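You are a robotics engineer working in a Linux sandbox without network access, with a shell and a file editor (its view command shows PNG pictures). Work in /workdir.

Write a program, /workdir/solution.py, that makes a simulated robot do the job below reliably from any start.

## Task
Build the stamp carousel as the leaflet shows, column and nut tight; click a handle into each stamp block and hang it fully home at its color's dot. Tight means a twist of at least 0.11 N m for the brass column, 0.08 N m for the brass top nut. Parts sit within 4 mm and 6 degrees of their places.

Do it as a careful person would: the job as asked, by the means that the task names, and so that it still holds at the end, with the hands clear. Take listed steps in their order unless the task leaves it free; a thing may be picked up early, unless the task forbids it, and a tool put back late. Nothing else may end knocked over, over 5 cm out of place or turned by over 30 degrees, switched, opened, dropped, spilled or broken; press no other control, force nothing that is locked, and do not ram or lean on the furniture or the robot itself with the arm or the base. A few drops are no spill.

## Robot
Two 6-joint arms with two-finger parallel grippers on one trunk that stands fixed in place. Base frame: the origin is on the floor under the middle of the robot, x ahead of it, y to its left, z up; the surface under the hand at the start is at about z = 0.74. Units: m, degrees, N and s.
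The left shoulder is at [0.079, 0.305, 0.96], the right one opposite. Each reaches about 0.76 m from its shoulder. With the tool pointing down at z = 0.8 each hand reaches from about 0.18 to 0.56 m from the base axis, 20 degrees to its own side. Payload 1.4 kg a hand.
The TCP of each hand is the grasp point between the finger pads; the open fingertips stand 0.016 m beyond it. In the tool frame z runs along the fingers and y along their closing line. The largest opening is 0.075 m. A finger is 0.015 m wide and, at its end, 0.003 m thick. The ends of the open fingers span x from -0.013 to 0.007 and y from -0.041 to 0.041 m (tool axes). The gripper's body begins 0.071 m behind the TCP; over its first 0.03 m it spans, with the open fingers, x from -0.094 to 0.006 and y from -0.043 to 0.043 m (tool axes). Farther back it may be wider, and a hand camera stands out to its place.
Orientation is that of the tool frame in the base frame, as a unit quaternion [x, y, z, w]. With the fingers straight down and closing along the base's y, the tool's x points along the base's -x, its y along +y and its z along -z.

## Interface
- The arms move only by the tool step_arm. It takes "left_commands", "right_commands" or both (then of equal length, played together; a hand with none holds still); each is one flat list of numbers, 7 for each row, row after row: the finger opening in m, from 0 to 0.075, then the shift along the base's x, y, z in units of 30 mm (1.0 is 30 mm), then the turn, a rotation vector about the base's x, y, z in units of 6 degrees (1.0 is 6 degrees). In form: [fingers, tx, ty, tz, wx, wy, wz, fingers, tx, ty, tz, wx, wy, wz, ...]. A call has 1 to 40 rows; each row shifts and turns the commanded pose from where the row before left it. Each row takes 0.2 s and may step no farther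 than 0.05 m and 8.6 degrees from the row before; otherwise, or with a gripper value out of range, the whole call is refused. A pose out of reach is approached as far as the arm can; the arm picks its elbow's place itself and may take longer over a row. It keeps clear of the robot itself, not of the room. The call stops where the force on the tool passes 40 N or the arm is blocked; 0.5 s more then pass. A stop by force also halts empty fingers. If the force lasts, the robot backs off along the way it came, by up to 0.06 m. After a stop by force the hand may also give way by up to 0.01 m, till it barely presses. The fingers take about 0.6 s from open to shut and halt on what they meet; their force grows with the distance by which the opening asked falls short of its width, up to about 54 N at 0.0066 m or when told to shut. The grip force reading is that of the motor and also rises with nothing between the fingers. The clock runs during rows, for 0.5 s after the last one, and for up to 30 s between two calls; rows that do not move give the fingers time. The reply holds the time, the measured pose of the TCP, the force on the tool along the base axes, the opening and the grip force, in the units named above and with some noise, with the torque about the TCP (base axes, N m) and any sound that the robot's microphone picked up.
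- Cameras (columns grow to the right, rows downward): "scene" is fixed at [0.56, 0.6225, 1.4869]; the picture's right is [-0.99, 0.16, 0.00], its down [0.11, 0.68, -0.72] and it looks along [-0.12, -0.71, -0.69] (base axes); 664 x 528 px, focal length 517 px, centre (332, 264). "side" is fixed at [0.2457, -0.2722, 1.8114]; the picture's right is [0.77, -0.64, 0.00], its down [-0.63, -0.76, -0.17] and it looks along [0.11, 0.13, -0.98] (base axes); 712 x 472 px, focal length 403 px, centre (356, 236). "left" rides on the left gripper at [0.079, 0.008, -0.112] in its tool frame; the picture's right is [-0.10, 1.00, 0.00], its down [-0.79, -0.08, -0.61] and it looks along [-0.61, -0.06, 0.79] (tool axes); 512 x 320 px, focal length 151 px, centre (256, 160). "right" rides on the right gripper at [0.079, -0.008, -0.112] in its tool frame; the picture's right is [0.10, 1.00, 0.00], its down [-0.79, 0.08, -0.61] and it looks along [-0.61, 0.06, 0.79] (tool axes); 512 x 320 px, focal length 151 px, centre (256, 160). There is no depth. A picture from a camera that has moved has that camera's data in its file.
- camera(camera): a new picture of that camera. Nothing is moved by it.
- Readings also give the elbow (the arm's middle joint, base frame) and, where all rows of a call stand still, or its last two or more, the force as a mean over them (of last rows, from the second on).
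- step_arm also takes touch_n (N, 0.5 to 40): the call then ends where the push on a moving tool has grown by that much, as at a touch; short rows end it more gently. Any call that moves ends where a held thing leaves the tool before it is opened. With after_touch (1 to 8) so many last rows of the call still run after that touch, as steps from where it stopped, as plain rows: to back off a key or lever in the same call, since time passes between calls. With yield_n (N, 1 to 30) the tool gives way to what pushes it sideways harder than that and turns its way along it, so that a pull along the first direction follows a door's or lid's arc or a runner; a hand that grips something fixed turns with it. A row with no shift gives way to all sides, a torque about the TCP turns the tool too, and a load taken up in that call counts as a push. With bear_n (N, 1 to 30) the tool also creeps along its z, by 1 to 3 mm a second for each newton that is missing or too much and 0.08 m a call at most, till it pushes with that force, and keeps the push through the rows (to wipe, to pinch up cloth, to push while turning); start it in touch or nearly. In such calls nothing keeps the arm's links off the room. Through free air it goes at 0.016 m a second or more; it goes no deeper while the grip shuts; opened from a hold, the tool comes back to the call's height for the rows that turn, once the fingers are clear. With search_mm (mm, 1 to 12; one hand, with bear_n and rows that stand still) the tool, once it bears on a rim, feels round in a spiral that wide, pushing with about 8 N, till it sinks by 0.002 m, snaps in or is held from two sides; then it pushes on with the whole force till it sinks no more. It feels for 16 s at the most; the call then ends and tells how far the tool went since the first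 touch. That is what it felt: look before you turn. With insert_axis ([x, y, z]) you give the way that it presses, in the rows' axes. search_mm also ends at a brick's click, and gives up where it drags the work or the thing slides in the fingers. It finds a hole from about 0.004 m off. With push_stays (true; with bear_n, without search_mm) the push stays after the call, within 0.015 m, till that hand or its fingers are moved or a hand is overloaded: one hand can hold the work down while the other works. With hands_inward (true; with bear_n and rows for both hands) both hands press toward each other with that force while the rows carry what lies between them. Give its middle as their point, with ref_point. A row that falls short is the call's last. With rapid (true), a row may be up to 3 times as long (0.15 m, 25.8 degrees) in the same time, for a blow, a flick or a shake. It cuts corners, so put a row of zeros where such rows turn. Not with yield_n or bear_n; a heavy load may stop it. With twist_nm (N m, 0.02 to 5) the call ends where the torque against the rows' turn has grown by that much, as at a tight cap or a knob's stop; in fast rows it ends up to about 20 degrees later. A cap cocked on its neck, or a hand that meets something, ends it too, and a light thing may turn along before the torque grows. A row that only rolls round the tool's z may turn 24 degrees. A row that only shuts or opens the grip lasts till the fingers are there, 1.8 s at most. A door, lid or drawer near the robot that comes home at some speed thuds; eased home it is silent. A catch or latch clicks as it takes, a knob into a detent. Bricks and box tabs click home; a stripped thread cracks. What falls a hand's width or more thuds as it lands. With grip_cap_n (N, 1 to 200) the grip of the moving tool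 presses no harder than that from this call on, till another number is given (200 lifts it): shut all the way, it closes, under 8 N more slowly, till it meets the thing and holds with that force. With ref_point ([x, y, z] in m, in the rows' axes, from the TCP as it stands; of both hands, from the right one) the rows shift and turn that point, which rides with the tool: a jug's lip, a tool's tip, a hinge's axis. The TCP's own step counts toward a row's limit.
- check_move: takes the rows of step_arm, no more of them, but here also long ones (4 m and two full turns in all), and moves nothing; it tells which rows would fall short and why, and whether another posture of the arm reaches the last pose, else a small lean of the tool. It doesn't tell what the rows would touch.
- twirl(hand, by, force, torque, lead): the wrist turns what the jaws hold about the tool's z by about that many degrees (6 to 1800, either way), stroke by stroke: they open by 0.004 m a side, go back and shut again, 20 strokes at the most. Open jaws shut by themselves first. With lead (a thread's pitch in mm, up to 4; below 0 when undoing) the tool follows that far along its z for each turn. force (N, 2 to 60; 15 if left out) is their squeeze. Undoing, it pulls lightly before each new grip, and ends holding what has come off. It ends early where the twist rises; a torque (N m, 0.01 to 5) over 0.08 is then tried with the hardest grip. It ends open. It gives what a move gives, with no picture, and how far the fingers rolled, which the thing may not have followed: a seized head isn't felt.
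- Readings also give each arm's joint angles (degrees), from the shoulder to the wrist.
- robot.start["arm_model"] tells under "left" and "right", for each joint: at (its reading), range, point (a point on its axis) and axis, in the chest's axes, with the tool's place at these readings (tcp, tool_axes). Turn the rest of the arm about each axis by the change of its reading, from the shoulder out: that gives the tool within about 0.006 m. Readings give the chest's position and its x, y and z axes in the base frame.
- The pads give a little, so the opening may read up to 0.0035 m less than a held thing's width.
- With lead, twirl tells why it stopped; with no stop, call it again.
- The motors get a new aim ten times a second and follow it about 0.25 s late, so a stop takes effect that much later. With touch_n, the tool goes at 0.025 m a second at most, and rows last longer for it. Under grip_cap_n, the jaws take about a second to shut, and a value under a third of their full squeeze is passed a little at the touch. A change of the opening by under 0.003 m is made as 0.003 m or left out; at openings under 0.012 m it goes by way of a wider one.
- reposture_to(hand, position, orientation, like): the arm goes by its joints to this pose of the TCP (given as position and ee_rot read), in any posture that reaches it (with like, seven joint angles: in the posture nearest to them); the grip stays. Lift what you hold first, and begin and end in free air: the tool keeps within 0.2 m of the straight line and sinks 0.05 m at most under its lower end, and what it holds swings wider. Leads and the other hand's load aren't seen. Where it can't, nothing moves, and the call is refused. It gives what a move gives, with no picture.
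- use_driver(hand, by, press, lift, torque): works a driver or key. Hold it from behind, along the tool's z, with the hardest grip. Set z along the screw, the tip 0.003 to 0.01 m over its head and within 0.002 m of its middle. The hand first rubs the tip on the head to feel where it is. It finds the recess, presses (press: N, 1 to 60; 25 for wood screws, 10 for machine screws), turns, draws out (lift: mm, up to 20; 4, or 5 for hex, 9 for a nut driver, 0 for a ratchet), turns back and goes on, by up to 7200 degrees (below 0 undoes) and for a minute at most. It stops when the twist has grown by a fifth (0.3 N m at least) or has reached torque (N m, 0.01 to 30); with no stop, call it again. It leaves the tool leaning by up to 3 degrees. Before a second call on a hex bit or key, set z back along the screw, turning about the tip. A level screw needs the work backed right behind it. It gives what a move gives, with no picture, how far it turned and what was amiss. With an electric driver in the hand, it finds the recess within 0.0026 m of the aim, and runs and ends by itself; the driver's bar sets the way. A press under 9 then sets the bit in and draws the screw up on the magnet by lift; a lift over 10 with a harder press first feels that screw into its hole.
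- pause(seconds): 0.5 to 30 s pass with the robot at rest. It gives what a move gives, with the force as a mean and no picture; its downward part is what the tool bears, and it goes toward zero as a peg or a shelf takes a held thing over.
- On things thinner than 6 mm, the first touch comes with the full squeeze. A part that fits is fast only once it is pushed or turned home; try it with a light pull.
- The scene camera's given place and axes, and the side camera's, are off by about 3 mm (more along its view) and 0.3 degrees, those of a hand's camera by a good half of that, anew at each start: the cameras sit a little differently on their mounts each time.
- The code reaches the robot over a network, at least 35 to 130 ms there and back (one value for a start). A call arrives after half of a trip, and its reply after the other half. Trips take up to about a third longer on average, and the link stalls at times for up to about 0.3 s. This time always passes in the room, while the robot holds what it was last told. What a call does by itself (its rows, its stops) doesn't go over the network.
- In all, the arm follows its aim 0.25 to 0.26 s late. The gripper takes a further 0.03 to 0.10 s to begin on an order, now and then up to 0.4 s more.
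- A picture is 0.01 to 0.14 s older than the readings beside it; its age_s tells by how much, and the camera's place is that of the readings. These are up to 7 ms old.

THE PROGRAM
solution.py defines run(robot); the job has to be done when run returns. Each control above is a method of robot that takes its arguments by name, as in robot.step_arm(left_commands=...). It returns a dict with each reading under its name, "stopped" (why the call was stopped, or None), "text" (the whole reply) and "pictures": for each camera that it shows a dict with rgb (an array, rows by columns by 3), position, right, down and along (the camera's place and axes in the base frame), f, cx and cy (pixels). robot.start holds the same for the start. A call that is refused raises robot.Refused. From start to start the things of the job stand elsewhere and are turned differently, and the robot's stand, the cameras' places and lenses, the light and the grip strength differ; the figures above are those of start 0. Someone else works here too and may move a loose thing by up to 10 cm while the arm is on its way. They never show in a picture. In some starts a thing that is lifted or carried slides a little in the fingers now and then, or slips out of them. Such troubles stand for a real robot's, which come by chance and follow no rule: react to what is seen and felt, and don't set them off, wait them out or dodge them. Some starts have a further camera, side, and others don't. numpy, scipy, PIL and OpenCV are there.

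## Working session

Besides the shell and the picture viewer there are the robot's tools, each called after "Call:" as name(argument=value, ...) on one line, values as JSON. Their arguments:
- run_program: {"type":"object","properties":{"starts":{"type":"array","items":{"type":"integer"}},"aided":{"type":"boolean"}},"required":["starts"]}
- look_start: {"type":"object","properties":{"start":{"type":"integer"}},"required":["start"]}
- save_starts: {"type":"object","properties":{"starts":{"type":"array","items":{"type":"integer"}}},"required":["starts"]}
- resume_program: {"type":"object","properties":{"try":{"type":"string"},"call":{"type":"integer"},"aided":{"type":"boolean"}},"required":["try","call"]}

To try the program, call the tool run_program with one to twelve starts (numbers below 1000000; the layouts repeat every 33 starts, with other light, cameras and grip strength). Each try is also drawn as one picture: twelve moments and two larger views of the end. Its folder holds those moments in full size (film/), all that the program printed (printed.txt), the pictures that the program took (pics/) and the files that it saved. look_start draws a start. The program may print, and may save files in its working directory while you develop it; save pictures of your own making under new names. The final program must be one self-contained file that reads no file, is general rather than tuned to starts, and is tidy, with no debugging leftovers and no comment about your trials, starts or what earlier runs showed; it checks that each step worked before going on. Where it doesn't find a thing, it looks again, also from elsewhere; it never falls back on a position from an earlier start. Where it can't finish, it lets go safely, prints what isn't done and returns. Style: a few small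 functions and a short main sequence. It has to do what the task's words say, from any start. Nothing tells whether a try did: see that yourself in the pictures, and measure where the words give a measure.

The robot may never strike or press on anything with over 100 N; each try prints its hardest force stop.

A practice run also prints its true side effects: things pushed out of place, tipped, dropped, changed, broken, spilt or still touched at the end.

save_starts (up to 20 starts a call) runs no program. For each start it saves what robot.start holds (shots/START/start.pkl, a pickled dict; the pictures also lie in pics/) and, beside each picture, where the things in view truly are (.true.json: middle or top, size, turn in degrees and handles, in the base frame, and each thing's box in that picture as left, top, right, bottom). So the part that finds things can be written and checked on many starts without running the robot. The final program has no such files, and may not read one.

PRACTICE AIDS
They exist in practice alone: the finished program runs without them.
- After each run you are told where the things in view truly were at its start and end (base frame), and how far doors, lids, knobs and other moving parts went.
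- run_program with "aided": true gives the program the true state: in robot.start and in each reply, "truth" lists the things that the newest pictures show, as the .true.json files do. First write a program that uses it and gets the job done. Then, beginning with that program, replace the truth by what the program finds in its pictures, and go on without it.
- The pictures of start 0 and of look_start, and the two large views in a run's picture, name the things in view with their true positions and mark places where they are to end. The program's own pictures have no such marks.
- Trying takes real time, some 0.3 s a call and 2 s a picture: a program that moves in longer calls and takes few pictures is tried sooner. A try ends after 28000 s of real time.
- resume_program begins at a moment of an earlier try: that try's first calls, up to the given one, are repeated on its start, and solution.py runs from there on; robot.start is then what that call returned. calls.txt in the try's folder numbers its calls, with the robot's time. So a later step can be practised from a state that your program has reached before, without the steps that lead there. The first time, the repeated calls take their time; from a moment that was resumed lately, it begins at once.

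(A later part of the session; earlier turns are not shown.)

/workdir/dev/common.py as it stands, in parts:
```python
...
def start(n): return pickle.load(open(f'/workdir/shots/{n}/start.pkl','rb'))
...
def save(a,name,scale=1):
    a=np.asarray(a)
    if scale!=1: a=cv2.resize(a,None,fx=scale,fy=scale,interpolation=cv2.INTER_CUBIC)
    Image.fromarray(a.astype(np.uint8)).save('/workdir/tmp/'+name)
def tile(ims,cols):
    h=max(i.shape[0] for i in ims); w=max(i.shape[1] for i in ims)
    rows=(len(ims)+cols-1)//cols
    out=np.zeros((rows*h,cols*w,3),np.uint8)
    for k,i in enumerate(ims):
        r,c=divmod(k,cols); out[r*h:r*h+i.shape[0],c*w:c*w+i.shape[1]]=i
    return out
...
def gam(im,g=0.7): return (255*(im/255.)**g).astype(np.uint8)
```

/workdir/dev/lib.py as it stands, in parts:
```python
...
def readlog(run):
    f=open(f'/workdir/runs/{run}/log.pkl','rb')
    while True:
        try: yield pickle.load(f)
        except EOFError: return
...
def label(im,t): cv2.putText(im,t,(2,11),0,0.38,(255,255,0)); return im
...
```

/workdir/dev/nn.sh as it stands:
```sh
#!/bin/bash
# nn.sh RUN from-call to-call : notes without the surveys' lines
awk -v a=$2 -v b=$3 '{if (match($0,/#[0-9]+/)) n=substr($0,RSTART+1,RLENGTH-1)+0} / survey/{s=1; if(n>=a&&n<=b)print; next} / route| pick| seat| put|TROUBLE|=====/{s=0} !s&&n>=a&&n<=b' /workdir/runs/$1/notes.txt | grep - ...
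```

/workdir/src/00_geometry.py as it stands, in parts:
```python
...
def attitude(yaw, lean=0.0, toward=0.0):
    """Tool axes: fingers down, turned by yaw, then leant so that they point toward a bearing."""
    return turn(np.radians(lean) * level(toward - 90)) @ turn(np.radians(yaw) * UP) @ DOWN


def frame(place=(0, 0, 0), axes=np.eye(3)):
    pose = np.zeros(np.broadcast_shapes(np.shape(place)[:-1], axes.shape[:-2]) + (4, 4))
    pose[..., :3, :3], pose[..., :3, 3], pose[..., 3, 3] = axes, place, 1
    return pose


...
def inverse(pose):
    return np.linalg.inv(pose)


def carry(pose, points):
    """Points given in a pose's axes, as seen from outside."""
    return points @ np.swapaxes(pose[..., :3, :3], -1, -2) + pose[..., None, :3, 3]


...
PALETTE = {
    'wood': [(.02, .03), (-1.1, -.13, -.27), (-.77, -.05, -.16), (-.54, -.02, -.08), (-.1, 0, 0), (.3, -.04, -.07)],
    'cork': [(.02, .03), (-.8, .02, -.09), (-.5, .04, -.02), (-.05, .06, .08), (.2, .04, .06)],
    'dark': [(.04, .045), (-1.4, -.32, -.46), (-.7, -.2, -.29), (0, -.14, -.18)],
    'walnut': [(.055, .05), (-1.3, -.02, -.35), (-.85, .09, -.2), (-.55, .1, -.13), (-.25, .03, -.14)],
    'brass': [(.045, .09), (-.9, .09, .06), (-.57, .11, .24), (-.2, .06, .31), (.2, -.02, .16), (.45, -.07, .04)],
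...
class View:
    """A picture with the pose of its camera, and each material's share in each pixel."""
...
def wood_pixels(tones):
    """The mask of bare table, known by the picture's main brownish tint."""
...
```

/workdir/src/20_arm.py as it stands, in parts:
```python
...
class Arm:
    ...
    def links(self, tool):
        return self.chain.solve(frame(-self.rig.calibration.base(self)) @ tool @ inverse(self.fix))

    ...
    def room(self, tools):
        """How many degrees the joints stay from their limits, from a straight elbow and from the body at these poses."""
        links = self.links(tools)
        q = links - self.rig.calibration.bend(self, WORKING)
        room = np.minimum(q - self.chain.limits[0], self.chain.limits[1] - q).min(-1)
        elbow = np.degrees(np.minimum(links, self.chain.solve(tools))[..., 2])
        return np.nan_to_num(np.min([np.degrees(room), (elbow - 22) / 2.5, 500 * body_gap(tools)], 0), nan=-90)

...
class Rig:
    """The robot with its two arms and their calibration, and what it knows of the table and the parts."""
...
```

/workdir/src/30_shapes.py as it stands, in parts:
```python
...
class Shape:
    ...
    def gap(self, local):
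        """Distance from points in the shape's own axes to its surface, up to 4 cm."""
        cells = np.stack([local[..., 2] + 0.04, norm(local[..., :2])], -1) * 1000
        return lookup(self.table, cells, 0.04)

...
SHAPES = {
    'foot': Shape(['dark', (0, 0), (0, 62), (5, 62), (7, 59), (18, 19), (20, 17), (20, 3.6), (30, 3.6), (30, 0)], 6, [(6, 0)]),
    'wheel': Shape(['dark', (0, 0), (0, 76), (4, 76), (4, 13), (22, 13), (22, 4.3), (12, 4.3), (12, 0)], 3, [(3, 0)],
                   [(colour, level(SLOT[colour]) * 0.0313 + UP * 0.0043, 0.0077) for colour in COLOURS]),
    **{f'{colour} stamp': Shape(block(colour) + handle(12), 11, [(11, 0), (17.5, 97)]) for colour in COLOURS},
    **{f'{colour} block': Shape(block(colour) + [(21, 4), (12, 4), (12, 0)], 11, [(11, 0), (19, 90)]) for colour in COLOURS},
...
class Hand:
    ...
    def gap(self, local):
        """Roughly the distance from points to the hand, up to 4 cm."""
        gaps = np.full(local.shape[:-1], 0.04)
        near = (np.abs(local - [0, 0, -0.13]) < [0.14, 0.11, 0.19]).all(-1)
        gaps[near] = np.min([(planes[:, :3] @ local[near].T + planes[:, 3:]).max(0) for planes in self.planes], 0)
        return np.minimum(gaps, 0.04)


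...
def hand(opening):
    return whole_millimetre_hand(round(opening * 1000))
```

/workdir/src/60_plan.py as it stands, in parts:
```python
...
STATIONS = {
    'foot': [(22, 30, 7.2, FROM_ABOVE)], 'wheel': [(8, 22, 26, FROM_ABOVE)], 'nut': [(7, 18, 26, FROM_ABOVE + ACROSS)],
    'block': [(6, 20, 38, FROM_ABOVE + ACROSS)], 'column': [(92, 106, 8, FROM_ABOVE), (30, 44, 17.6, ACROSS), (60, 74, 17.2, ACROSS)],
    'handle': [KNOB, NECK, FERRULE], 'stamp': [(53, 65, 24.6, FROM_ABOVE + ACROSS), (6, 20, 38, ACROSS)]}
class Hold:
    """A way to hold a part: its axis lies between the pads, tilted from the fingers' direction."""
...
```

```bash
cd /workdir/dev && cat > q2.py <<'E'
from lib import *
st=start(6)
class K: start=st; Refused=KeyError
rig=Rig(K); arm=rig.right
for lean in (0,10,20,30,40,50):
    out=[]
    for r in np.arange(0.44,0.74,0.02):
        T=frame(arm.chain.root*[1,1,0]+[r,0,0.775],attitude(0,lean,0))
        out.append('%5.0f'%arm.room(T))
    print(lean,*out)
print('  ',*['%5.2f'%r for r in np.arange(0.44,0.74,0.02)])
print(arm.chain.root)
for lean in (0,20,40):
  T=frame(arm.chain.root*[1,1,0]+[.58,0,0.775],attitude(0,lean,0)); print(np.degrees(arm.links(T)), T[:3,:3])
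shape=SHAPES['foot']; station=STATIONS['foot'][0]
for tilt in (0,10,20,30,40,47,-15,-30):
    best=[]
    for x,z in product((0.002,-0.001,-0.004,-0.008,-0.010),(0.011,0.014,0.016)):
        h=Hold(station,tilt,np.array([x,0,z]),0.01)
        g=shape.gap(carry(inverse(h.mount),hand(h.opening).surface)).min()
        best.append((round(h.cost+1000*max(0.0035-g,0),1),round(h.cost,1),x,z,round(g*1000,1)))
    print(tilt,sorted(best)[:3])
E
python q2.py; /workdir/dev/nn.sh 030_start9 61 100 xxx
```

```text
0    17    12     5   -90   -90   -90   -90   -90   -90   -90   -90   -90   -90   -90   -90
10    24    21    17    13     6   -90   -90   -90   -90   -90   -90   -90   -90   -90   -90
20    30    28    25    21    18    13     7   -90   -90   -90   -90   -90   -90   -90   -90
30    36    33    31    28    25    22    18    14     8   -90   -90   -90   -90   -90   -90
40    40    38    36    33    31    28    25    22    18    14     8   -90   -90   -90   -90
50    43    42    40    38    35    33    30    27    25    21    17    13     7   -90   -90
    0.44  0.46  0.48  0.50  0.52  0.54  0.56  0.58  0.60  0.62  0.64  0.66  0.68  0.70  0.72
[ 0.06 -0.3   0.96]
[-0.109    nan    nan    nan 90.    -0.109] [[-1.  0.  0.]
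 [ 0.  1.  0.]
 [ 0.  0. -1.]]
[-0.121    nan    nan    nan 89.959 -0.114] [[-0.94  -0.     0.342]
 [ 0.     1.     0.   ]
 [-0.342  0.    -0.94 ]]
[-0.135 55.164 77.871  6.965 89.913 -0.103] [[-0.766 -0.     0.643]
 [ 0.     1.     0.   ]
 [-0.643  0.    -0.766]]
0 [(np.float64(4.7), np.float64(3.7), -0.004, 0.014, np.float32(2.5)), (np.float64(4.8), np.float64(3.8), -0.008, 0.014, np.float32(2.5)), (np.float64(4.9), np.float64(3.9), -0.01, 0.014, np.float32(2.5))]
10 [(np.float64(5.2), np.float64(5.2), -0.001, 0.016, np.float32(3.7)), (np.float64(5.5), np.float64(5.1), -0.004, 0.016, np.float32(3.1)), (np.float64(5.6), np.float64(3.8), -0.001, 0.014, np.float32(1.7))]
20 [(np.float64(5.7), np.float64(5.7), 0.002, 0.016, np.float32(3.9)), (np.float64(5.8), np.float64(5.2), -0.001, 0.016, np.float32(2.9)), (np.float64(6.2), np.float64(3.7), -0.001, 0.014, np.float32(1.0))]
30 [(np.float64(5.5), np.float64(5.5), 0.002, 0.016, np.float32(3.7)), (np.float64(6.6), np.float64(5.3), -0.001, 0.016, np.float32(2.2)), (np.float64(6.7), np.float64(3.7), -0.001, 0.014, np.float32(0.5))]
40 [(np.float64(5.4), np.float64(5.4), 0.002, 0.016, np.float32(3.6)), (np.float64(6.5), np.float64(5.1), 0.002, 0.014, np.float32(2.0)), (np.float64(7.0), np.float64(3.6), -0.001, 0.014, np.float32(0.1))]
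47 [(np.float64(5.5), np.float64(5.5), 0.002, 0.016, np.float32(3.5)), (np.float64(6.4), np.float64(5.0), 0.002, 0.014, np.float32(2.2)), (np.float64(7.1), np.float64(3.6), -0.001, 0.014, np.float32(-0.0))]
-15 [(np.float64(5.2), np.float64(3.8), -0.01, 0.014, np.float32(2.1)), (np.float64(5.2), np.float64(5.2), -0.01, 0.016, np.float32(4.0)), (np.float64(5.2), np.float64(5.2), -0.008, 0.016, np.float32(3.5))]
-30 [(np.float64(5.3), np.float64(3.8), -0.01, 0.014, np.float32(2.0)), (np.float64(5.3), np.float64(5.3), -0.01, 0.016, np.float32(3.7)), (np.float64(6.1), np.float64(5.3), -0.008, 0.016, np.float32(2.7))]
#61 t=117 route foot cost 30.0  (0.0s)
#61 t=117 route foot cost 17.5 R s26 tilt-15 at[-8.0 14.0] o27 c5.7 (0.0s)
#61 t=117 route foot cost 4.7 L s26 tilt0 at[-4.0 14.0] o27 c4.7 (0.0s)
#61 t=117 route foot cost 19.2 R s26 tilt-15 at[-8.0 14.0] o27 c5.7 (0.0s)
#61 t=117 route foot cost 4.7 L s26 tilt0 at[-4.0 14.0] o27 c4.7 (0.0s)
#61 t=117 route foot cost 16.9 R s26 tilt-15 at[-8.0 14.0] o27 c5.7 (0.0s)
#61 t=117 route foot cost 30.0  (0.1s)
#61 t=117 pick R foot
#63 meas foot sc 0.95 d[-1.7 2.3 -1.3] r0.2 at [596.5 -188.1 738.6] true-[0.8 -2.2 -1.4] tilt 1.3/0 
#68 meas foot sc 0.97 d[0.7 -0.7 -0.0] r0.0 at [597.2 -188.8 738.6] true-[1.5 -2.9 -1.4] tilt 1.3/0 
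#73 meas foot sc 0.97 d[0.5 -0.8 -0.2] r0.6 in hand [-8.2 0.2 15.9] a[ 0.25 -0.   -0.97] true-[1.5 -3.6 -0.2] tilt 0.6/1 
#73 t=142 put R
#75 meas foot sc 0.94 d[-1.0 0.2 -0.9] r0.1 in hand [-9.4 0.2 16.6] a[ 0.25  0.   -0.97] true-[0.3 -2.5 -1.9] tilt 0.7/1 
#82 meas foot sc 0.93 d[0.5 0.6 -0.5] r0.2 at [327.5 141.2 739.5] true-[-0.5 -1.8 -0.5] tilt 0.0/0 
#82 t=154 route foot cost 4.7 L s26 tilt0 at[-4.0 14.0] o27 c4.7 (0.0s)
#82 t=154 pick L foot
#85 meas foot sc 0.94 d[0.6 -2.3 -0.1] r0.1 at [328.1 138.9 739.4] true-[0.1 -4.1 -0.6] tilt 0.0/0 
#87 meas foot sc 0.97 d[0.1 0.4 0.0] r0.2 at [328.3 139.3 739.4] true-[0.3 -3.7 -0.6] tilt 0.0/0 
#94 meas foot sc 0.97 d[-0.4 -0.5 -0.0] r0.2 in hand [-4.9 -0.6 12.8] a[ 0.  0. -1.] true-[0.8 -1.8 0.0] tilt 0.4/0 
#94 t=175 put L
#96 meas foot sc 0.97 d[0.5 -0.1 0.0] r0.2 in hand [-5.5 -0.5 12.8] a[ 0.  0. -1.] true-[1.0 -1.5 0.8] tilt 0.5/1 
```

```bash
cd /workdir && for s in 0 3 4 7 9 10 11; do echo "== $s"; grep -B2 "TROUBLE" runs/030_start$s/notes.txt | grep -v "route\|^--\|CHECK" | sed 's/^ *//' | cut -c1-150 | awk '{a[NR]=$0} /TROUBLE/{print a[NR-1]; print "      " substr($0,1,70)}'; done
```

```text
== 0
#26 meas foot sc 0.96 d[-0.1 -0.1 -0.0] r0.2 at [410.0 -121.8 740.2] true-[-1.0 -2.8 0.2] tilt 0.3/0 
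      TROUBLE the right arm stopped: stopped in row 6 (right hand): the held
peck [0.0 0.0 -1.2] [-4.5 -0.8 -2.9] [0.3 1.4 4.3]
      TROUBLE something is in the way of the right hand
#268 meas wheel sc 0.09 d[0.0 0.0 0.0] r0.0 at [575.9 -352.3 741.2] true-[-34.0 53.6 1.2] tilt 1.0/0 FAILED
      TROUBLE the wheel is not where it should be
#568 meas handle sc 0.05 d[0.0 0.0 0.0] r0.0 in hand [-3.2 0.0 9.1] a[-0.97  0.   -0.24] true-[-0.7 -2.1 1.5] tilt 35.6/39 FAILED
      TROUBLE the handle is not where it should be
TROUBLE the handle is not where it should be
      TROUBLE the right arm stopped: stopped in row 6 (right hand): the held
#601 meas handle sc 0.39 d[0.2 1.3 -0.0] r5.5 at [382.7 -283.2 745.4] true-[12.6 -34.4 -1.9] tilt 80.8/90 
      TROUBLE the right hand missed its hold
#631 meas handle sc 0.68 d[0.0 -1.7 0.1] r0.6 at [334.8 -208.1 744.9] true-[-0.6 -6.5 -0.7] tilt 79.3/82 
      TROUBLE the right arm stopped: stopped in row 2 (right hand): the forc
#723 meas handle sc 0.20 d[0.0 0.0 0.0] r0.0 at [380.2 197.8 745.1] true-[-1.3 -1.5 -1.0] tilt 80.4/82 FAILED
      TROUBLE the handle is not where it should be
#916 meas handle sc 0.12 d[0.0 0.0 0.0] r0.0 in hand [-7.6 -3.6 8.1] a[-0.96 -0.02 -0.26] true-[-5.5 -5.2 8.9] tilt 24.4/28 FAILED
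      TROUBLE the handle is not where it should be
TROUBLE the handle is not where it should be
      TROUBLE the left arm stopped: stopped in row 6 (left hand): the arm wa
TROUBLE the left arm stopped: stopped in row 6 (left hand): the arm was blocked; the commanded pose is now the measured one
      TROUBLE the left arm stopped: stopped in row 6 (left hand): the arm wa
TROUBLE the left arm stopped: stopped in row 6 (left hand): the arm was blocked; the commanded pose is now the measured one
      TROUBLE the left arm stopped: stopped in row 6 (left hand): the arm wa
TROUBLE the left arm stopped: stopped in row 6 (left hand): the arm was blocked; the commanded pose is now the measured one
      TROUBLE the left arm stopped: stopped in row 6 (left hand): the arm wa
TROUBLE the left arm stopped: stopped in row 6 (left hand): the arm was blocked (hand on the other arm); the commanded pose is now the measured one
      TROUBLE the left arm stopped: stopped in row 6 (left hand): the arm wa
== 3
#577 meas handle sc 0.02 d[0.0 0.0 0.0] r0.0 at [397.8 -498.4 761.2] true-[-1.0 11.7 12.1] tilt 84.3/90 FAILED
      TROUBLE the handle is not where it should be
#718 meas handle sc 0.67 d[1.0 1.9 0.1] r3.7 at [351.4 -484.9 767.1] true-[6.3 -31.7 6.0] tilt 108.0/90 
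      TROUBLE the right hand missed its hold
#768 meas handle sc 0.52 d[-0.8 0.2 -0.2] r7.6 at [351.3 -482.9 768.5] true-[5.8 -31.3 7.9] tilt 109.0/82 
      TROUBLE the right hand missed its hold
#801 meas handle sc 0.42 d[-0.1 1.2 -0.1] r8.7 at [344.3 -477.1 759.0] true-[3.5 -35.2 3.1] tilt 97.6/90 
      TROUBLE the right hand missed its hold
#915 meas yellow block sc 0.21 d[0.0 0.0 0.0] r0.0 at [367.6 53.2 740.0] true-[-1.4 -0.8 0.5] tilt 0.0/0 FAILED
      TROUBLE the yellow block is not where it should be
peck [2.8 -0.4 -3.0] [2.7 -0.1 -4.1] [ 0.6 -0.1  6.5]
      TROUBLE the handle does not go in
peck [-1.6 -1.6 -3.0] [-2.1 -2.0 -4.7] [-1.6  1.6  6. ]
      TROUBLE the handle does not go in
peck [2.8 0.4 -3.0] [2.4 1.7 -4.3] [-1.3 -0.4  5.5]
      TROUBLE the handle does not go in
peck [-0.8 2.4 3.4] [-1.9 2.8 3.4] [ 0.9 -0.5  7.8]
      TROUBLE the handle does not go in
== 4
#363 meas handle sc 0.18 d[0.0 0.0 0.0] r0.0 at [374.9 -116.1 752.6] true-[1.2 1.5 -0.0] tilt 91.2/90 FAILED
      TROUBLE the handle is not where it should be
hanging red 0.66 [6.1 10.4 -0.1] r 67.0
      TROUBLE the red stamp is not home
#481 meas handle sc 0.22 d[0.0 0.0 0.0] r0.0 at [374.9 -116.4 752.9] true-[1.3 1.3 0.1] tilt 91.5/90 FAILED
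      TROUBLE the handle is not where it should be
#507 meas handle sc 0.21 d[0.0 0.0 0.0] r0.0 at [375.8 -115.9 752.0] true-[2.2 1.2 -0.4] tilt 90.8/90 FAILED
      TROUBLE the handle is not where it should be
#533 meas handle sc 0.18 d[0.0 0.0 0.0] r0.0 at [375.0 -116.4 752.5] true-[1.4 1.5 -0.1] tilt 91.0/90 FAILED
      TROUBLE the handle is not where it should be
#560 meas handle sc 0.24 d[0.0 0.0 0.0] r0.0 at [376.0 -117.0 751.9] true-[2.4 0.4 -0.4] tilt 90.6/90 FAILED
      TROUBLE the handle is not where it should be
#586 meas handle sc 0.19 d[0.0 0.0 0.0] r0.0 at [374.6 -116.9 753.0] true-[1.0 0.5 0.3] tilt 91.3/90 FAILED
      TROUBLE the handle is not where it should be
#612 meas handle sc 0.25 d[0.0 0.0 0.0] r0.0 at [374.9 -116.1 751.7] true-[1.3 1.3 -0.3] tilt 90.1/90 FAILED
      TROUBLE the handle is not where it should be
== 7
peck [2.8 0.4 -0.9] [3.4 1.8 -1.5] [-0.9 -0.3  4.6]
      TROUBLE the column does not go in
#381 t=645 put R
      TROUBLE the right hand has no room to work with the nut
#403 t=683 put R
      TROUBLE the right hand has no room to work with the nut
#424 t=722 put R
      TROUBLE the right hand has no room to work with the nut
#445 t=764 put R
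      TROUBLE the right hand has no room to work with the nut
#466 t=803 put R
      TROUBLE the right hand has no room to work with the nut
#487 t=841 put R
      TROUBLE the right hand has no room to work with the nut
== 9

      TROUBLE no hand can take the foot where it belongs
#211 meas wheel sc 0.12 d[0.0 0.0 0.0] r0.0 at [599.5 -464.4 740.6] true-[4.6 71.4 0.6] tilt 1.2/0 FAILED
      TROUBLE the wheel is not where it should be
hanging red 0.83 [9.2 11.3 -0.2] r 69.6
      TROUBLE the red stamp is not home
peck [3.6 0.4 -3.0] [4.8 -0.2 -5.0] [ 0.1 -0.1  7.7]
      TROUBLE the handle does not go in
== 10
#424 t=814 pressed l [468.  431.3 798.1] lean 7 yaw 12 F [-1.5, 0.1, 23.3] Tz 0.01 w 0.0236  
      TROUBLE the handle does not click into the red block
#732 meas handle sc 0.11 d[0.0 0.0 0.0] r0.0 in hand [-3.8 -0.6 7.3] a[-0.96 -0.   -0.26] true-[-1.2 3.4 1.1] tilt 38.0/41 FAILED
      TROUBLE the handle is not where it should be
#786 meas handle sc 0.43 d[0.4 -0.8 -0.1] r1.0 at [320.3 392.8 753.1] true-[-1.7 1.8 0.3] tilt 91.6/90 
      TROUBLE the left arm stopped: stopped in row 7 (left hand): the held t
#830 meas handle sc 0.10 d[0.0 0.0 0.0] r0.0 in hand [-0.6 -1.4 11.8] a[-0.97 -0.02 -0.25] true-[-2.0 3.1 2.0] tilt 32.9/35 FAILED
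      TROUBLE the handle is not where it should be
== 11
#85 meas column sc 0.57 d[0.0 -0.3 0.1] r0.3 in hand [-7.6 -0.8 8.6] a[ 0.96 -0.   -0.26] true-[-1.7 -2.1 -0.5] tilt 26.1/26 
      TROUBLE the right hand missed its hold
#397 meas handle sc 0.16 d[0.0 0.0 0.0] r0.0 at [248.5 -270.1 751.6] true-[-1.3 -1.7 0.3] tilt 88.5/90 FAILED
      TROUBLE the handle is not where it should be
peck [2.8 0.8 -2.9] [3.4 0.3 -3.3] [1.4 1.1 5. ]
      TROUBLE the handle does not go in
#714 meas handle sc -0.01 d[0.0 0.0 0.0] r0.0 at [398.6 -395.1 774.8] true-[10.7 31.0 18.0] tilt 99.5/90 FAILED
      TROUBLE the handle is not where it should be
#738 meas handle sc 0.25 d[0.0 0.0 0.0] r0.0 at [283.6 -363.7 752.7] true-[-2.2 -3.1 1.1] tilt 89.2/90 FAILED
      TROUBLE the handle is not where it should be
#764 meas handle sc 0.16 d[0.0 0.0 0.0] r0.0 at [343.2 -468.5 753.7] true-[-2.1 -3.3 1.0] tilt 91.3/90 FAILED
      TROUBLE the handle is not where it should be
peck [-1.6 0.8 -3.0] [-0.7 -0.0 -5.1] [-1.4 -0.8  4.7]
      TROUBLE the handle does not go in
#1077 meas handle sc 0.25 d[0.0 0.0 0.0] r0.0 at [333.5 -181.5 750.7] true-[-3.0 -1.7 0.2] tilt 87.0/90 FAILED
      TROUBLE the handle is not where it should be
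#1107 meas handle sc 0.21 d[0.0 0.0 0.0] r0.0 at [333.3 -182.1 750.4] true-[-3.1 -2.0 0.3] tilt 86.3/90 FAILED
      TROUBLE the handle is not where it should be
#1136 meas handle sc 0.21 d[0.0 0.0 0.0] r0.0 at [333.4 -181.6 750.3] true-[-3.0 -1.7 0.3] tilt 86.1/90 FAILED
      TROUBLE the handle is not where it should be
#1190 meas handle sc 0.19 d[0.0 0.0 0.0] r0.0 at [333.9 -181.4 752.5] true-[-2.6 -1.4 1.5] tilt 88.1/90 FAILED
      TROUBLE the handle is not where it should be
#1234 meas handle sc 0.18 d[0.0 0.0 0.0] r0.0 at [313.0 -255.0 750.5] true-[9.2 1.0 -0.2] tilt 87.6/90 FAILED
      TROUBLE the handle is not where it should be
#1277 meas handle sc 0.19 d[0.0 0.0 0.0] r0.0 at [333.5 -179.9 749.9] true-[-2.9 -0.0 0.1] tilt 85.8/90 FAILED
      TROUBLE the handle is not where it should be
```

```bash
cd /workdir/dev && cat v20.py; cat > v21.py <<'E'
"""run:call:x,y,z -> crops round a point with tone stats (uses the reported camera pose)"""
from lib import *
ims=[]
for a in sys.argv[1:]:
    run,call=a.split(':')[:2]; call=int(call)
    for i,(nm,k,x) in enumerate(readlog('030_start'+run)):
        if i==call: break
    pic=list(x['pictures'].values())[0]; v=View(pic)
    im=gam(pic['rgb'])
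    cls=np.stack([v.shares[m] for m in PALETTE],-1); cols=np.array([[200,170,120],[255,200,255],[60,60,60],[140,40,0],[255,220,0],[255,0,0],[255,128,0],[255,255,128],[0,200,0],[0,0,255],[160,0,200]])
    seg=(cls/255.0@cols).astype(np.uint8)
    ims+= [label(im.copy(),a),seg]
save(tile(ims,2),'n1.png',1)
E
python v21.py 4:363 11:397 11:1077 0:723 3:915
```

```text
"""v20.py run:call:kind:x,y,z ... : picture, crop and material share"""
from lib import *
ims=[]
for a in sys.argv[1:]:
    run,c,kind,p=a.split(':'); c=int(c); kind=kind.replace('_',' ')
    cp=max((int(f.split('_')[-1][:-4]) for f in glob.glob(f'/workdir/runs/{run}/cp_*.pkl') if pickle.loads(zlib.decompress(open(f,'rb').read()))[1]<c))
    rig,V=replay(run,f'{run}/cp_{cp}.pkl',c); v=V[c]; part=Part(kind,frame(np.array(p.split(','),float)/1e3))
    ims+= [cv2.resize(gam(v.rgb),(400,250)),np.hstack([crop(v,part,n=250),crop(v,part,n=250,rgb=np.dstack([v.shares[part.shape.material]]*3))])]
    lit=v.tones[v.wood>0]; lit=np.median(lit[lit[:,2]>=np.median(lit[:,2])],axis=0)
    t=lookup(blur(v.tones,.6),v.project(carry(part.pose,part.shape.probes[0][0][1])))-lit
    print(a,'lit',lit,'tones',np.percentile(t,[15,50,85],axis=0).T.round(2).tolist())
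save(tile(ims,2),'n1.png')
```

View /workdir/tmp/n1.png

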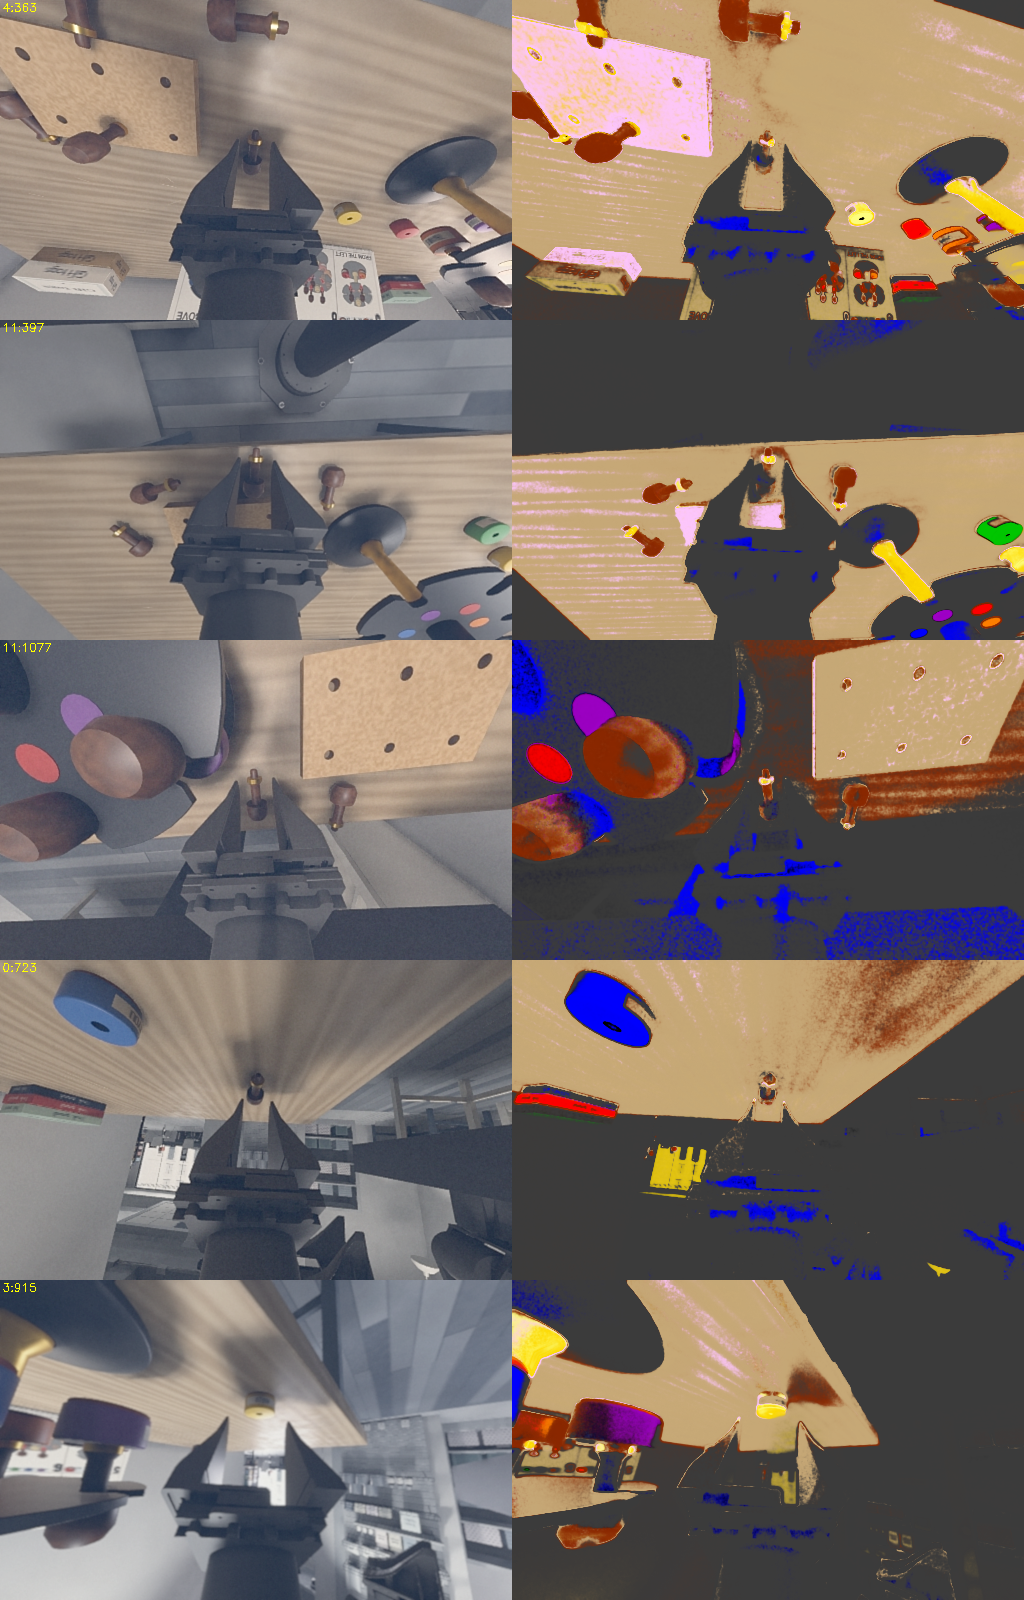

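```bash
cd /workdir/dev && cat > v22.py <<'E'
from lib import *
for run in ('11','4','0'):
  out={'left':[],'right':[],'scene':[]}
  for i,(nm,k,x) in enumerate(readlog('030_start'+run)):
    if nm=='camera':
        c=k['camera']; rgb=x['pictures'][c]['rgb']; log=np.log(rgb.astype(np.float32)+4); tones=np.dstack([log[...,:2]-log[...,1:],log.mean(2)])
        w=wood_pixels(tones); lit=tones[w>0] if w.any() else tones.reshape(-1,3); lit=np.median(lit[lit[:,2]>=np.median(lit[:,2])],axis=0)
        out[c].append([i,*lit,np.median(tones[280:315,235:275,2]),log.mean(),w.mean(),np.percentile(tones[...,2],0.5)])
  for c in out:
    a=np.array(out[c]); print(run,c,len(a)); print(np.percentile(a[:,1:],[0,5,25,50,75,95,100],axis=0).T.round(2))
E
python v22.py
```

```text
11 left 115
[[0.16 0.16 0.16 0.16 0.17 0.22 0.23]
 [0.17 0.17 0.18 0.18 0.18 0.25 0.27]
 [4.8  4.88 4.92 4.95 4.99 5.02 5.14]
 [3.59 3.62 3.69 3.76 3.85 4.12 4.47]
 [4.29 4.38 4.52 4.6  4.69 4.74 4.82]
 [0.13 0.18 0.26 0.34 0.41 0.49 0.54]
 [3.32 3.41 3.49 3.52 3.57 3.63 3.76]]
11 right 125
[[0.13 0.13 0.14 0.14 0.14 0.14 0.18]
 [0.13 0.14 0.15 0.16 0.16 0.16 0.23]
 [4.86 4.92 4.99 5.02 5.07 5.1  5.18]
 [3.65 3.69 3.76 3.82 3.89 4.19 4.62]
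 [4.39 4.46 4.55 4.68 4.76 4.83 4.89]
 [0.12 0.18 0.26 0.33 0.4  0.46 0.53]
 [3.48 3.5  3.55 3.6  3.65 3.7  3.76]]
11 scene 26
[[0.11 0.11 0.12 0.12 0.12 0.12 0.12]
 [0.12 0.12 0.12 0.13 0.13 0.13 0.13]
 [5.   5.   5.   5.01 5.01 5.02 5.02]
 [4.92 4.93 4.93 4.93 4.93 4.95 4.95]
 [4.62 4.62 4.63 4.64 4.65 4.65 4.66]
 [0.39 0.4  0.4  0.41 0.41 0.42 0.42]
 [3.6  3.6  3.61 3.62 3.62 3.62 3.62]]
4 left 73
[[0.07 0.13 0.15 0.15 0.16 0.16 0.16]
 [0.09 0.15 0.17 0.18 0.18 0.19 0.19]
 [4.74 4.81 4.86 4.89 4.93 4.98 5.03]
 [3.57 3.61 3.68 3.75 3.83 3.93 4.07]
 [4.27 4.39 4.51 4.57 4.64 4.72 4.77]
 [0.14 0.17 0.26 0.31 0.37 0.44 0.53]
 [3.42 3.48 3.53 3.57 3.61 3.68 3.74]]
4 right 71
[[0.13 0.13 0.14 0.14 0.14 0.14 0.15]
 [0.12 0.13 0.14 0.14 0.14 0.15 0.15]
 [4.79 4.84 4.88 4.92 4.95 5.01 5.08]
 [3.6  3.67 3.72 3.77 3.87 4.09 4.46]
 [4.36 4.48 4.57 4.63 4.7  4.78 4.83]
 [0.09 0.19 0.28 0.33 0.42 0.52 0.6 ]
 [3.43 3.47 3.51 3.55 3.61 3.72 3.85]]
4 scene 16
[[0.11 0.11 0.11 0.11 0.11 0.12 0.12]
 [0.12 0.12 0.13 0.13 0.13 0.13 0.13]
 [5.07 5.07 5.09 5.09 5.09 5.09 5.09]
 [4.4  4.4  4.41 4.41 4.41 4.41 4.42]
 [4.69 4.69 4.7  4.7  4.7  4.7  4.7 ]
 [0.3  0.3  0.31 0.32 0.32 0.32 0.32]
 [3.75 3.75 3.75 3.75 3.75 3.75 3.75]]
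0 left 67
[[0.1  0.1  0.1  0.11 0.11 0.11 0.11]
 [0.14 0.15 0.15 0.16 0.16 0.16 0.17]
 [4.81 4.84 4.89 4.92 4.95 5.   5.04]
 [3.39 3.52 3.57 3.61 3.69 3.87 4.21]
 [4.23 4.32 4.51 4.59 4.64 4.71 4.79]
 [0.12 0.24 0.28 0.33 0.42 0.53 0.61]
 [3.27 3.36 3.43 3.46 3.51 3.57 3.61]]
0 right 95
[[0.13 0.14 0.14 0.14 0.14 0.15 0.15]
 [0.14 0.16 0.16 0.17 0.17 0.17 0.18]
 [4.75 4.76 4.81 4.84 4.88 4.93 4.95]
 [3.48 3.56 3.62 3.68 3.81 3.97 4.17]
 [4.24 4.29 4.41 4.48 4.57 4.65 4.75]
 [0.07 0.14 0.23 0.32 0.36 0.46 0.48]
 [3.24 3.33 3.38 3.43 3.49 3.54 3.61]]
0 scene 21
[[0.06 0.06 0.06 0.06 0.06 0.06 0.06]
 [0.1  0.1  0.1  0.1  0.1  0.1  0.1 ]
 [5.01 5.01 5.01 5.02 5.02 5.03 5.03]
 [4.85 4.86 4.95 4.95 4.96 4.97 4.97]
 [4.66 4.67 4.67 4.67 4.68 4.68 4.69]
 [0.29 0.29 0.3  0.3  0.3  0.3  0.31]
 [3.67 3.67 3.68 3.69 3.7  3.7  3.72]]
```

```bash
cd /workdir/dev && ./nn.sh 030_start0 545 660; ./nn.sh 030_start0 895 925;  python v21.py 0:567 0:568 10:731 10:732 0:916
```

```text
#548 t=1012 down r 52.4 z 3.9 r [ 363.7 -113.1  867.7] lean 3 yaw 102 F [-3.7, 0.7, 3.0] Tz -0.01 w 0.0233  heard: snap
#553 meas wheel sc 0.86 d[0.0 0.2 0.1] r1.0 at [415.9 -121.4 845.7] true-[-1.1 -5.4 0.7] tilt 0.0/1 
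hanging red 0.63 [-0.4 1.0 0.0] r 55.6
===== click a handle into the purple block call 553 t 1015.8
#553 t=1016 pick R handle
#555 meas handle sc 0.67 d[-0.5 -1.2 -0.0] r1.8 at [258.6 -225.9 752.3] true-[-2.1 -7.1 1.2] tilt 88.3/90 
#559 meas handle sc 0.63 d[-0.0 1.1 -0.0] r0.2 at [258.5 -224.9 752.3] true-[-2.2 -6.0 1.1] tilt 88.3/90 
#564 meas handle sc 0.14 d[0.0 0.0 0.0] r0.0 in hand [-3.2 0.0 9.1] a[-0.97  0.   -0.24] true-[-2.7 -7.4 1.4] tilt 88.3/90 FAILED
#564 t=1041 hand_over handle
#568 meas handle sc 0.05 d[0.0 0.0 0.0] r0.0 in hand [-3.2 0.0 9.1] a[-0.97  0.   -0.24] true-[-0.7 -2.1 1.5] tilt 35.6/39 FAILED
TROUBLE the handle is not where it should be
TROUBLE the right arm stopped: stopped in row 6 (right hand): the held thing left the tool; the commanded pose is now the measured one
#575 t=1075 survey 
#596 t=1116 pick R handle
#598 meas handle sc 0.61 d[0.0 0.5 -0.0] r4.1 at [380.1 -285.3 749.2] true-[11.6 -36.0 -0.5] tilt 85.5/90 
#601 meas handle sc 0.39 d[0.2 1.3 -0.0] r5.5 at [382.7 -283.2 745.4] true-[12.6 -34.4 -1.9] tilt 80.8/90 
TROUBLE the right hand missed its hold
#607 t=1142 survey 
#627 t=1177 pick R handle
#629 meas handle sc 0.67 d[0.2 2.0 0.2] r3.8 at [334.6 -206.4 745.2] true-[-0.7 -4.8 -0.6] tilt 79.9/82 
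#631 meas handle sc 0.68 d[0.0 -1.7 0.1] r0.6 at [334.8 -208.1 744.9] true-[-0.6 -6.5 -0.7] tilt 79.3/82 
TROUBLE the right arm stopped: stopped in row 2 (right hand): the force on the tool passed its limit at 45 N (the readings are from after the stop); the command
#636 t=1204 survey 
#656 t=1243 move purple block
#656 t=1243 pick L purple block
#658 meas purple block sc 0.96 d[-0.2 -0.4 -0.4] r0.2 at [572.5 258.4 739.0] true-[-0.4 -2.6 -0.5] tilt 0.2/0 
#660 meas purple block sc 0.95 d[-0.4 0.4 -0.2] r0.3 at [572.2 258.8 738.8] true-[-0.8 -2.3 -0.7] tilt 0.2/0 
#895 meas wheel sc 0.79 d[-0.8 0.8 -0.0] r0.7 at [415.3 -120.2 846.1] true-[-1.7 -4.2 1.1] tilt 0.0/0 
hanging blue 0.65 [-0.1 -1.0 -0.0] r 55.9
===== click a handle into the green block call 895 t 1603.5
#895 t=1604 pick L handle
#898 meas handle sc 0.79 d[-0.0 -0.8 -0.1] r1.5 at [379.7 197.0 745.2] true-[-1.9 -2.2 -0.8] tilt 80.1/82 
#900 meas handle sc 0.67 d[-0.1 -0.0 -0.2] r0.6 at [379.8 196.9 745.4] true-[-1.9 -2.3 -0.8] tilt 80.6/82 
#909 meas handle sc 0.15 d[0.0 0.0 0.0] r0.0 in hand [-7.3 0.0 10.2] a[-0.97  0.   -0.25] true-[-2.2 -1.6 -1.6] tilt 80.6/82 FAILED
#909 t=1627 hand_over handle
#913 meas handle sc 0.36 d[-4.8 1.5 0.0] r1.3 in hand [-7.6 -3.6 8.1] a[-0.96 -0.02 -0.26] true-[-5.4 -5.2 8.9] tilt 24.4/28 
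#916 meas handle sc 0.12 d[0.0 0.0 0.0] r0.0 in hand [-7.6 -3.6 8.1] a[-0.96 -0.02 -0.26] true-[-5.5 -5.2 8.9] tilt 24.4/28 FAILED
TROUBLE the handle is not where it should be
TROUBLE the left arm stopped: stopped in row 6 (left hand): the arm was blocked; the commanded pose is now the measured one
TROUBLE the left arm stopped: stopped in row 6 (left hand): the arm was blocked; the commanded pose is now the measured one
TROUBLE the left arm stopped: stopped in row 6 (left hand): the arm was blocked; the commanded pose is now the measured one
TROUBLE the left arm stopped: stopped in row 6 (left hand): the arm was blocked (hand on the other arm); the commanded pose is now the measured one
TROUBLE the left arm stopped: stopped in row 6 (left hand): the arm was blocked (hand on the other arm); the commanded pose is now the measured one
```

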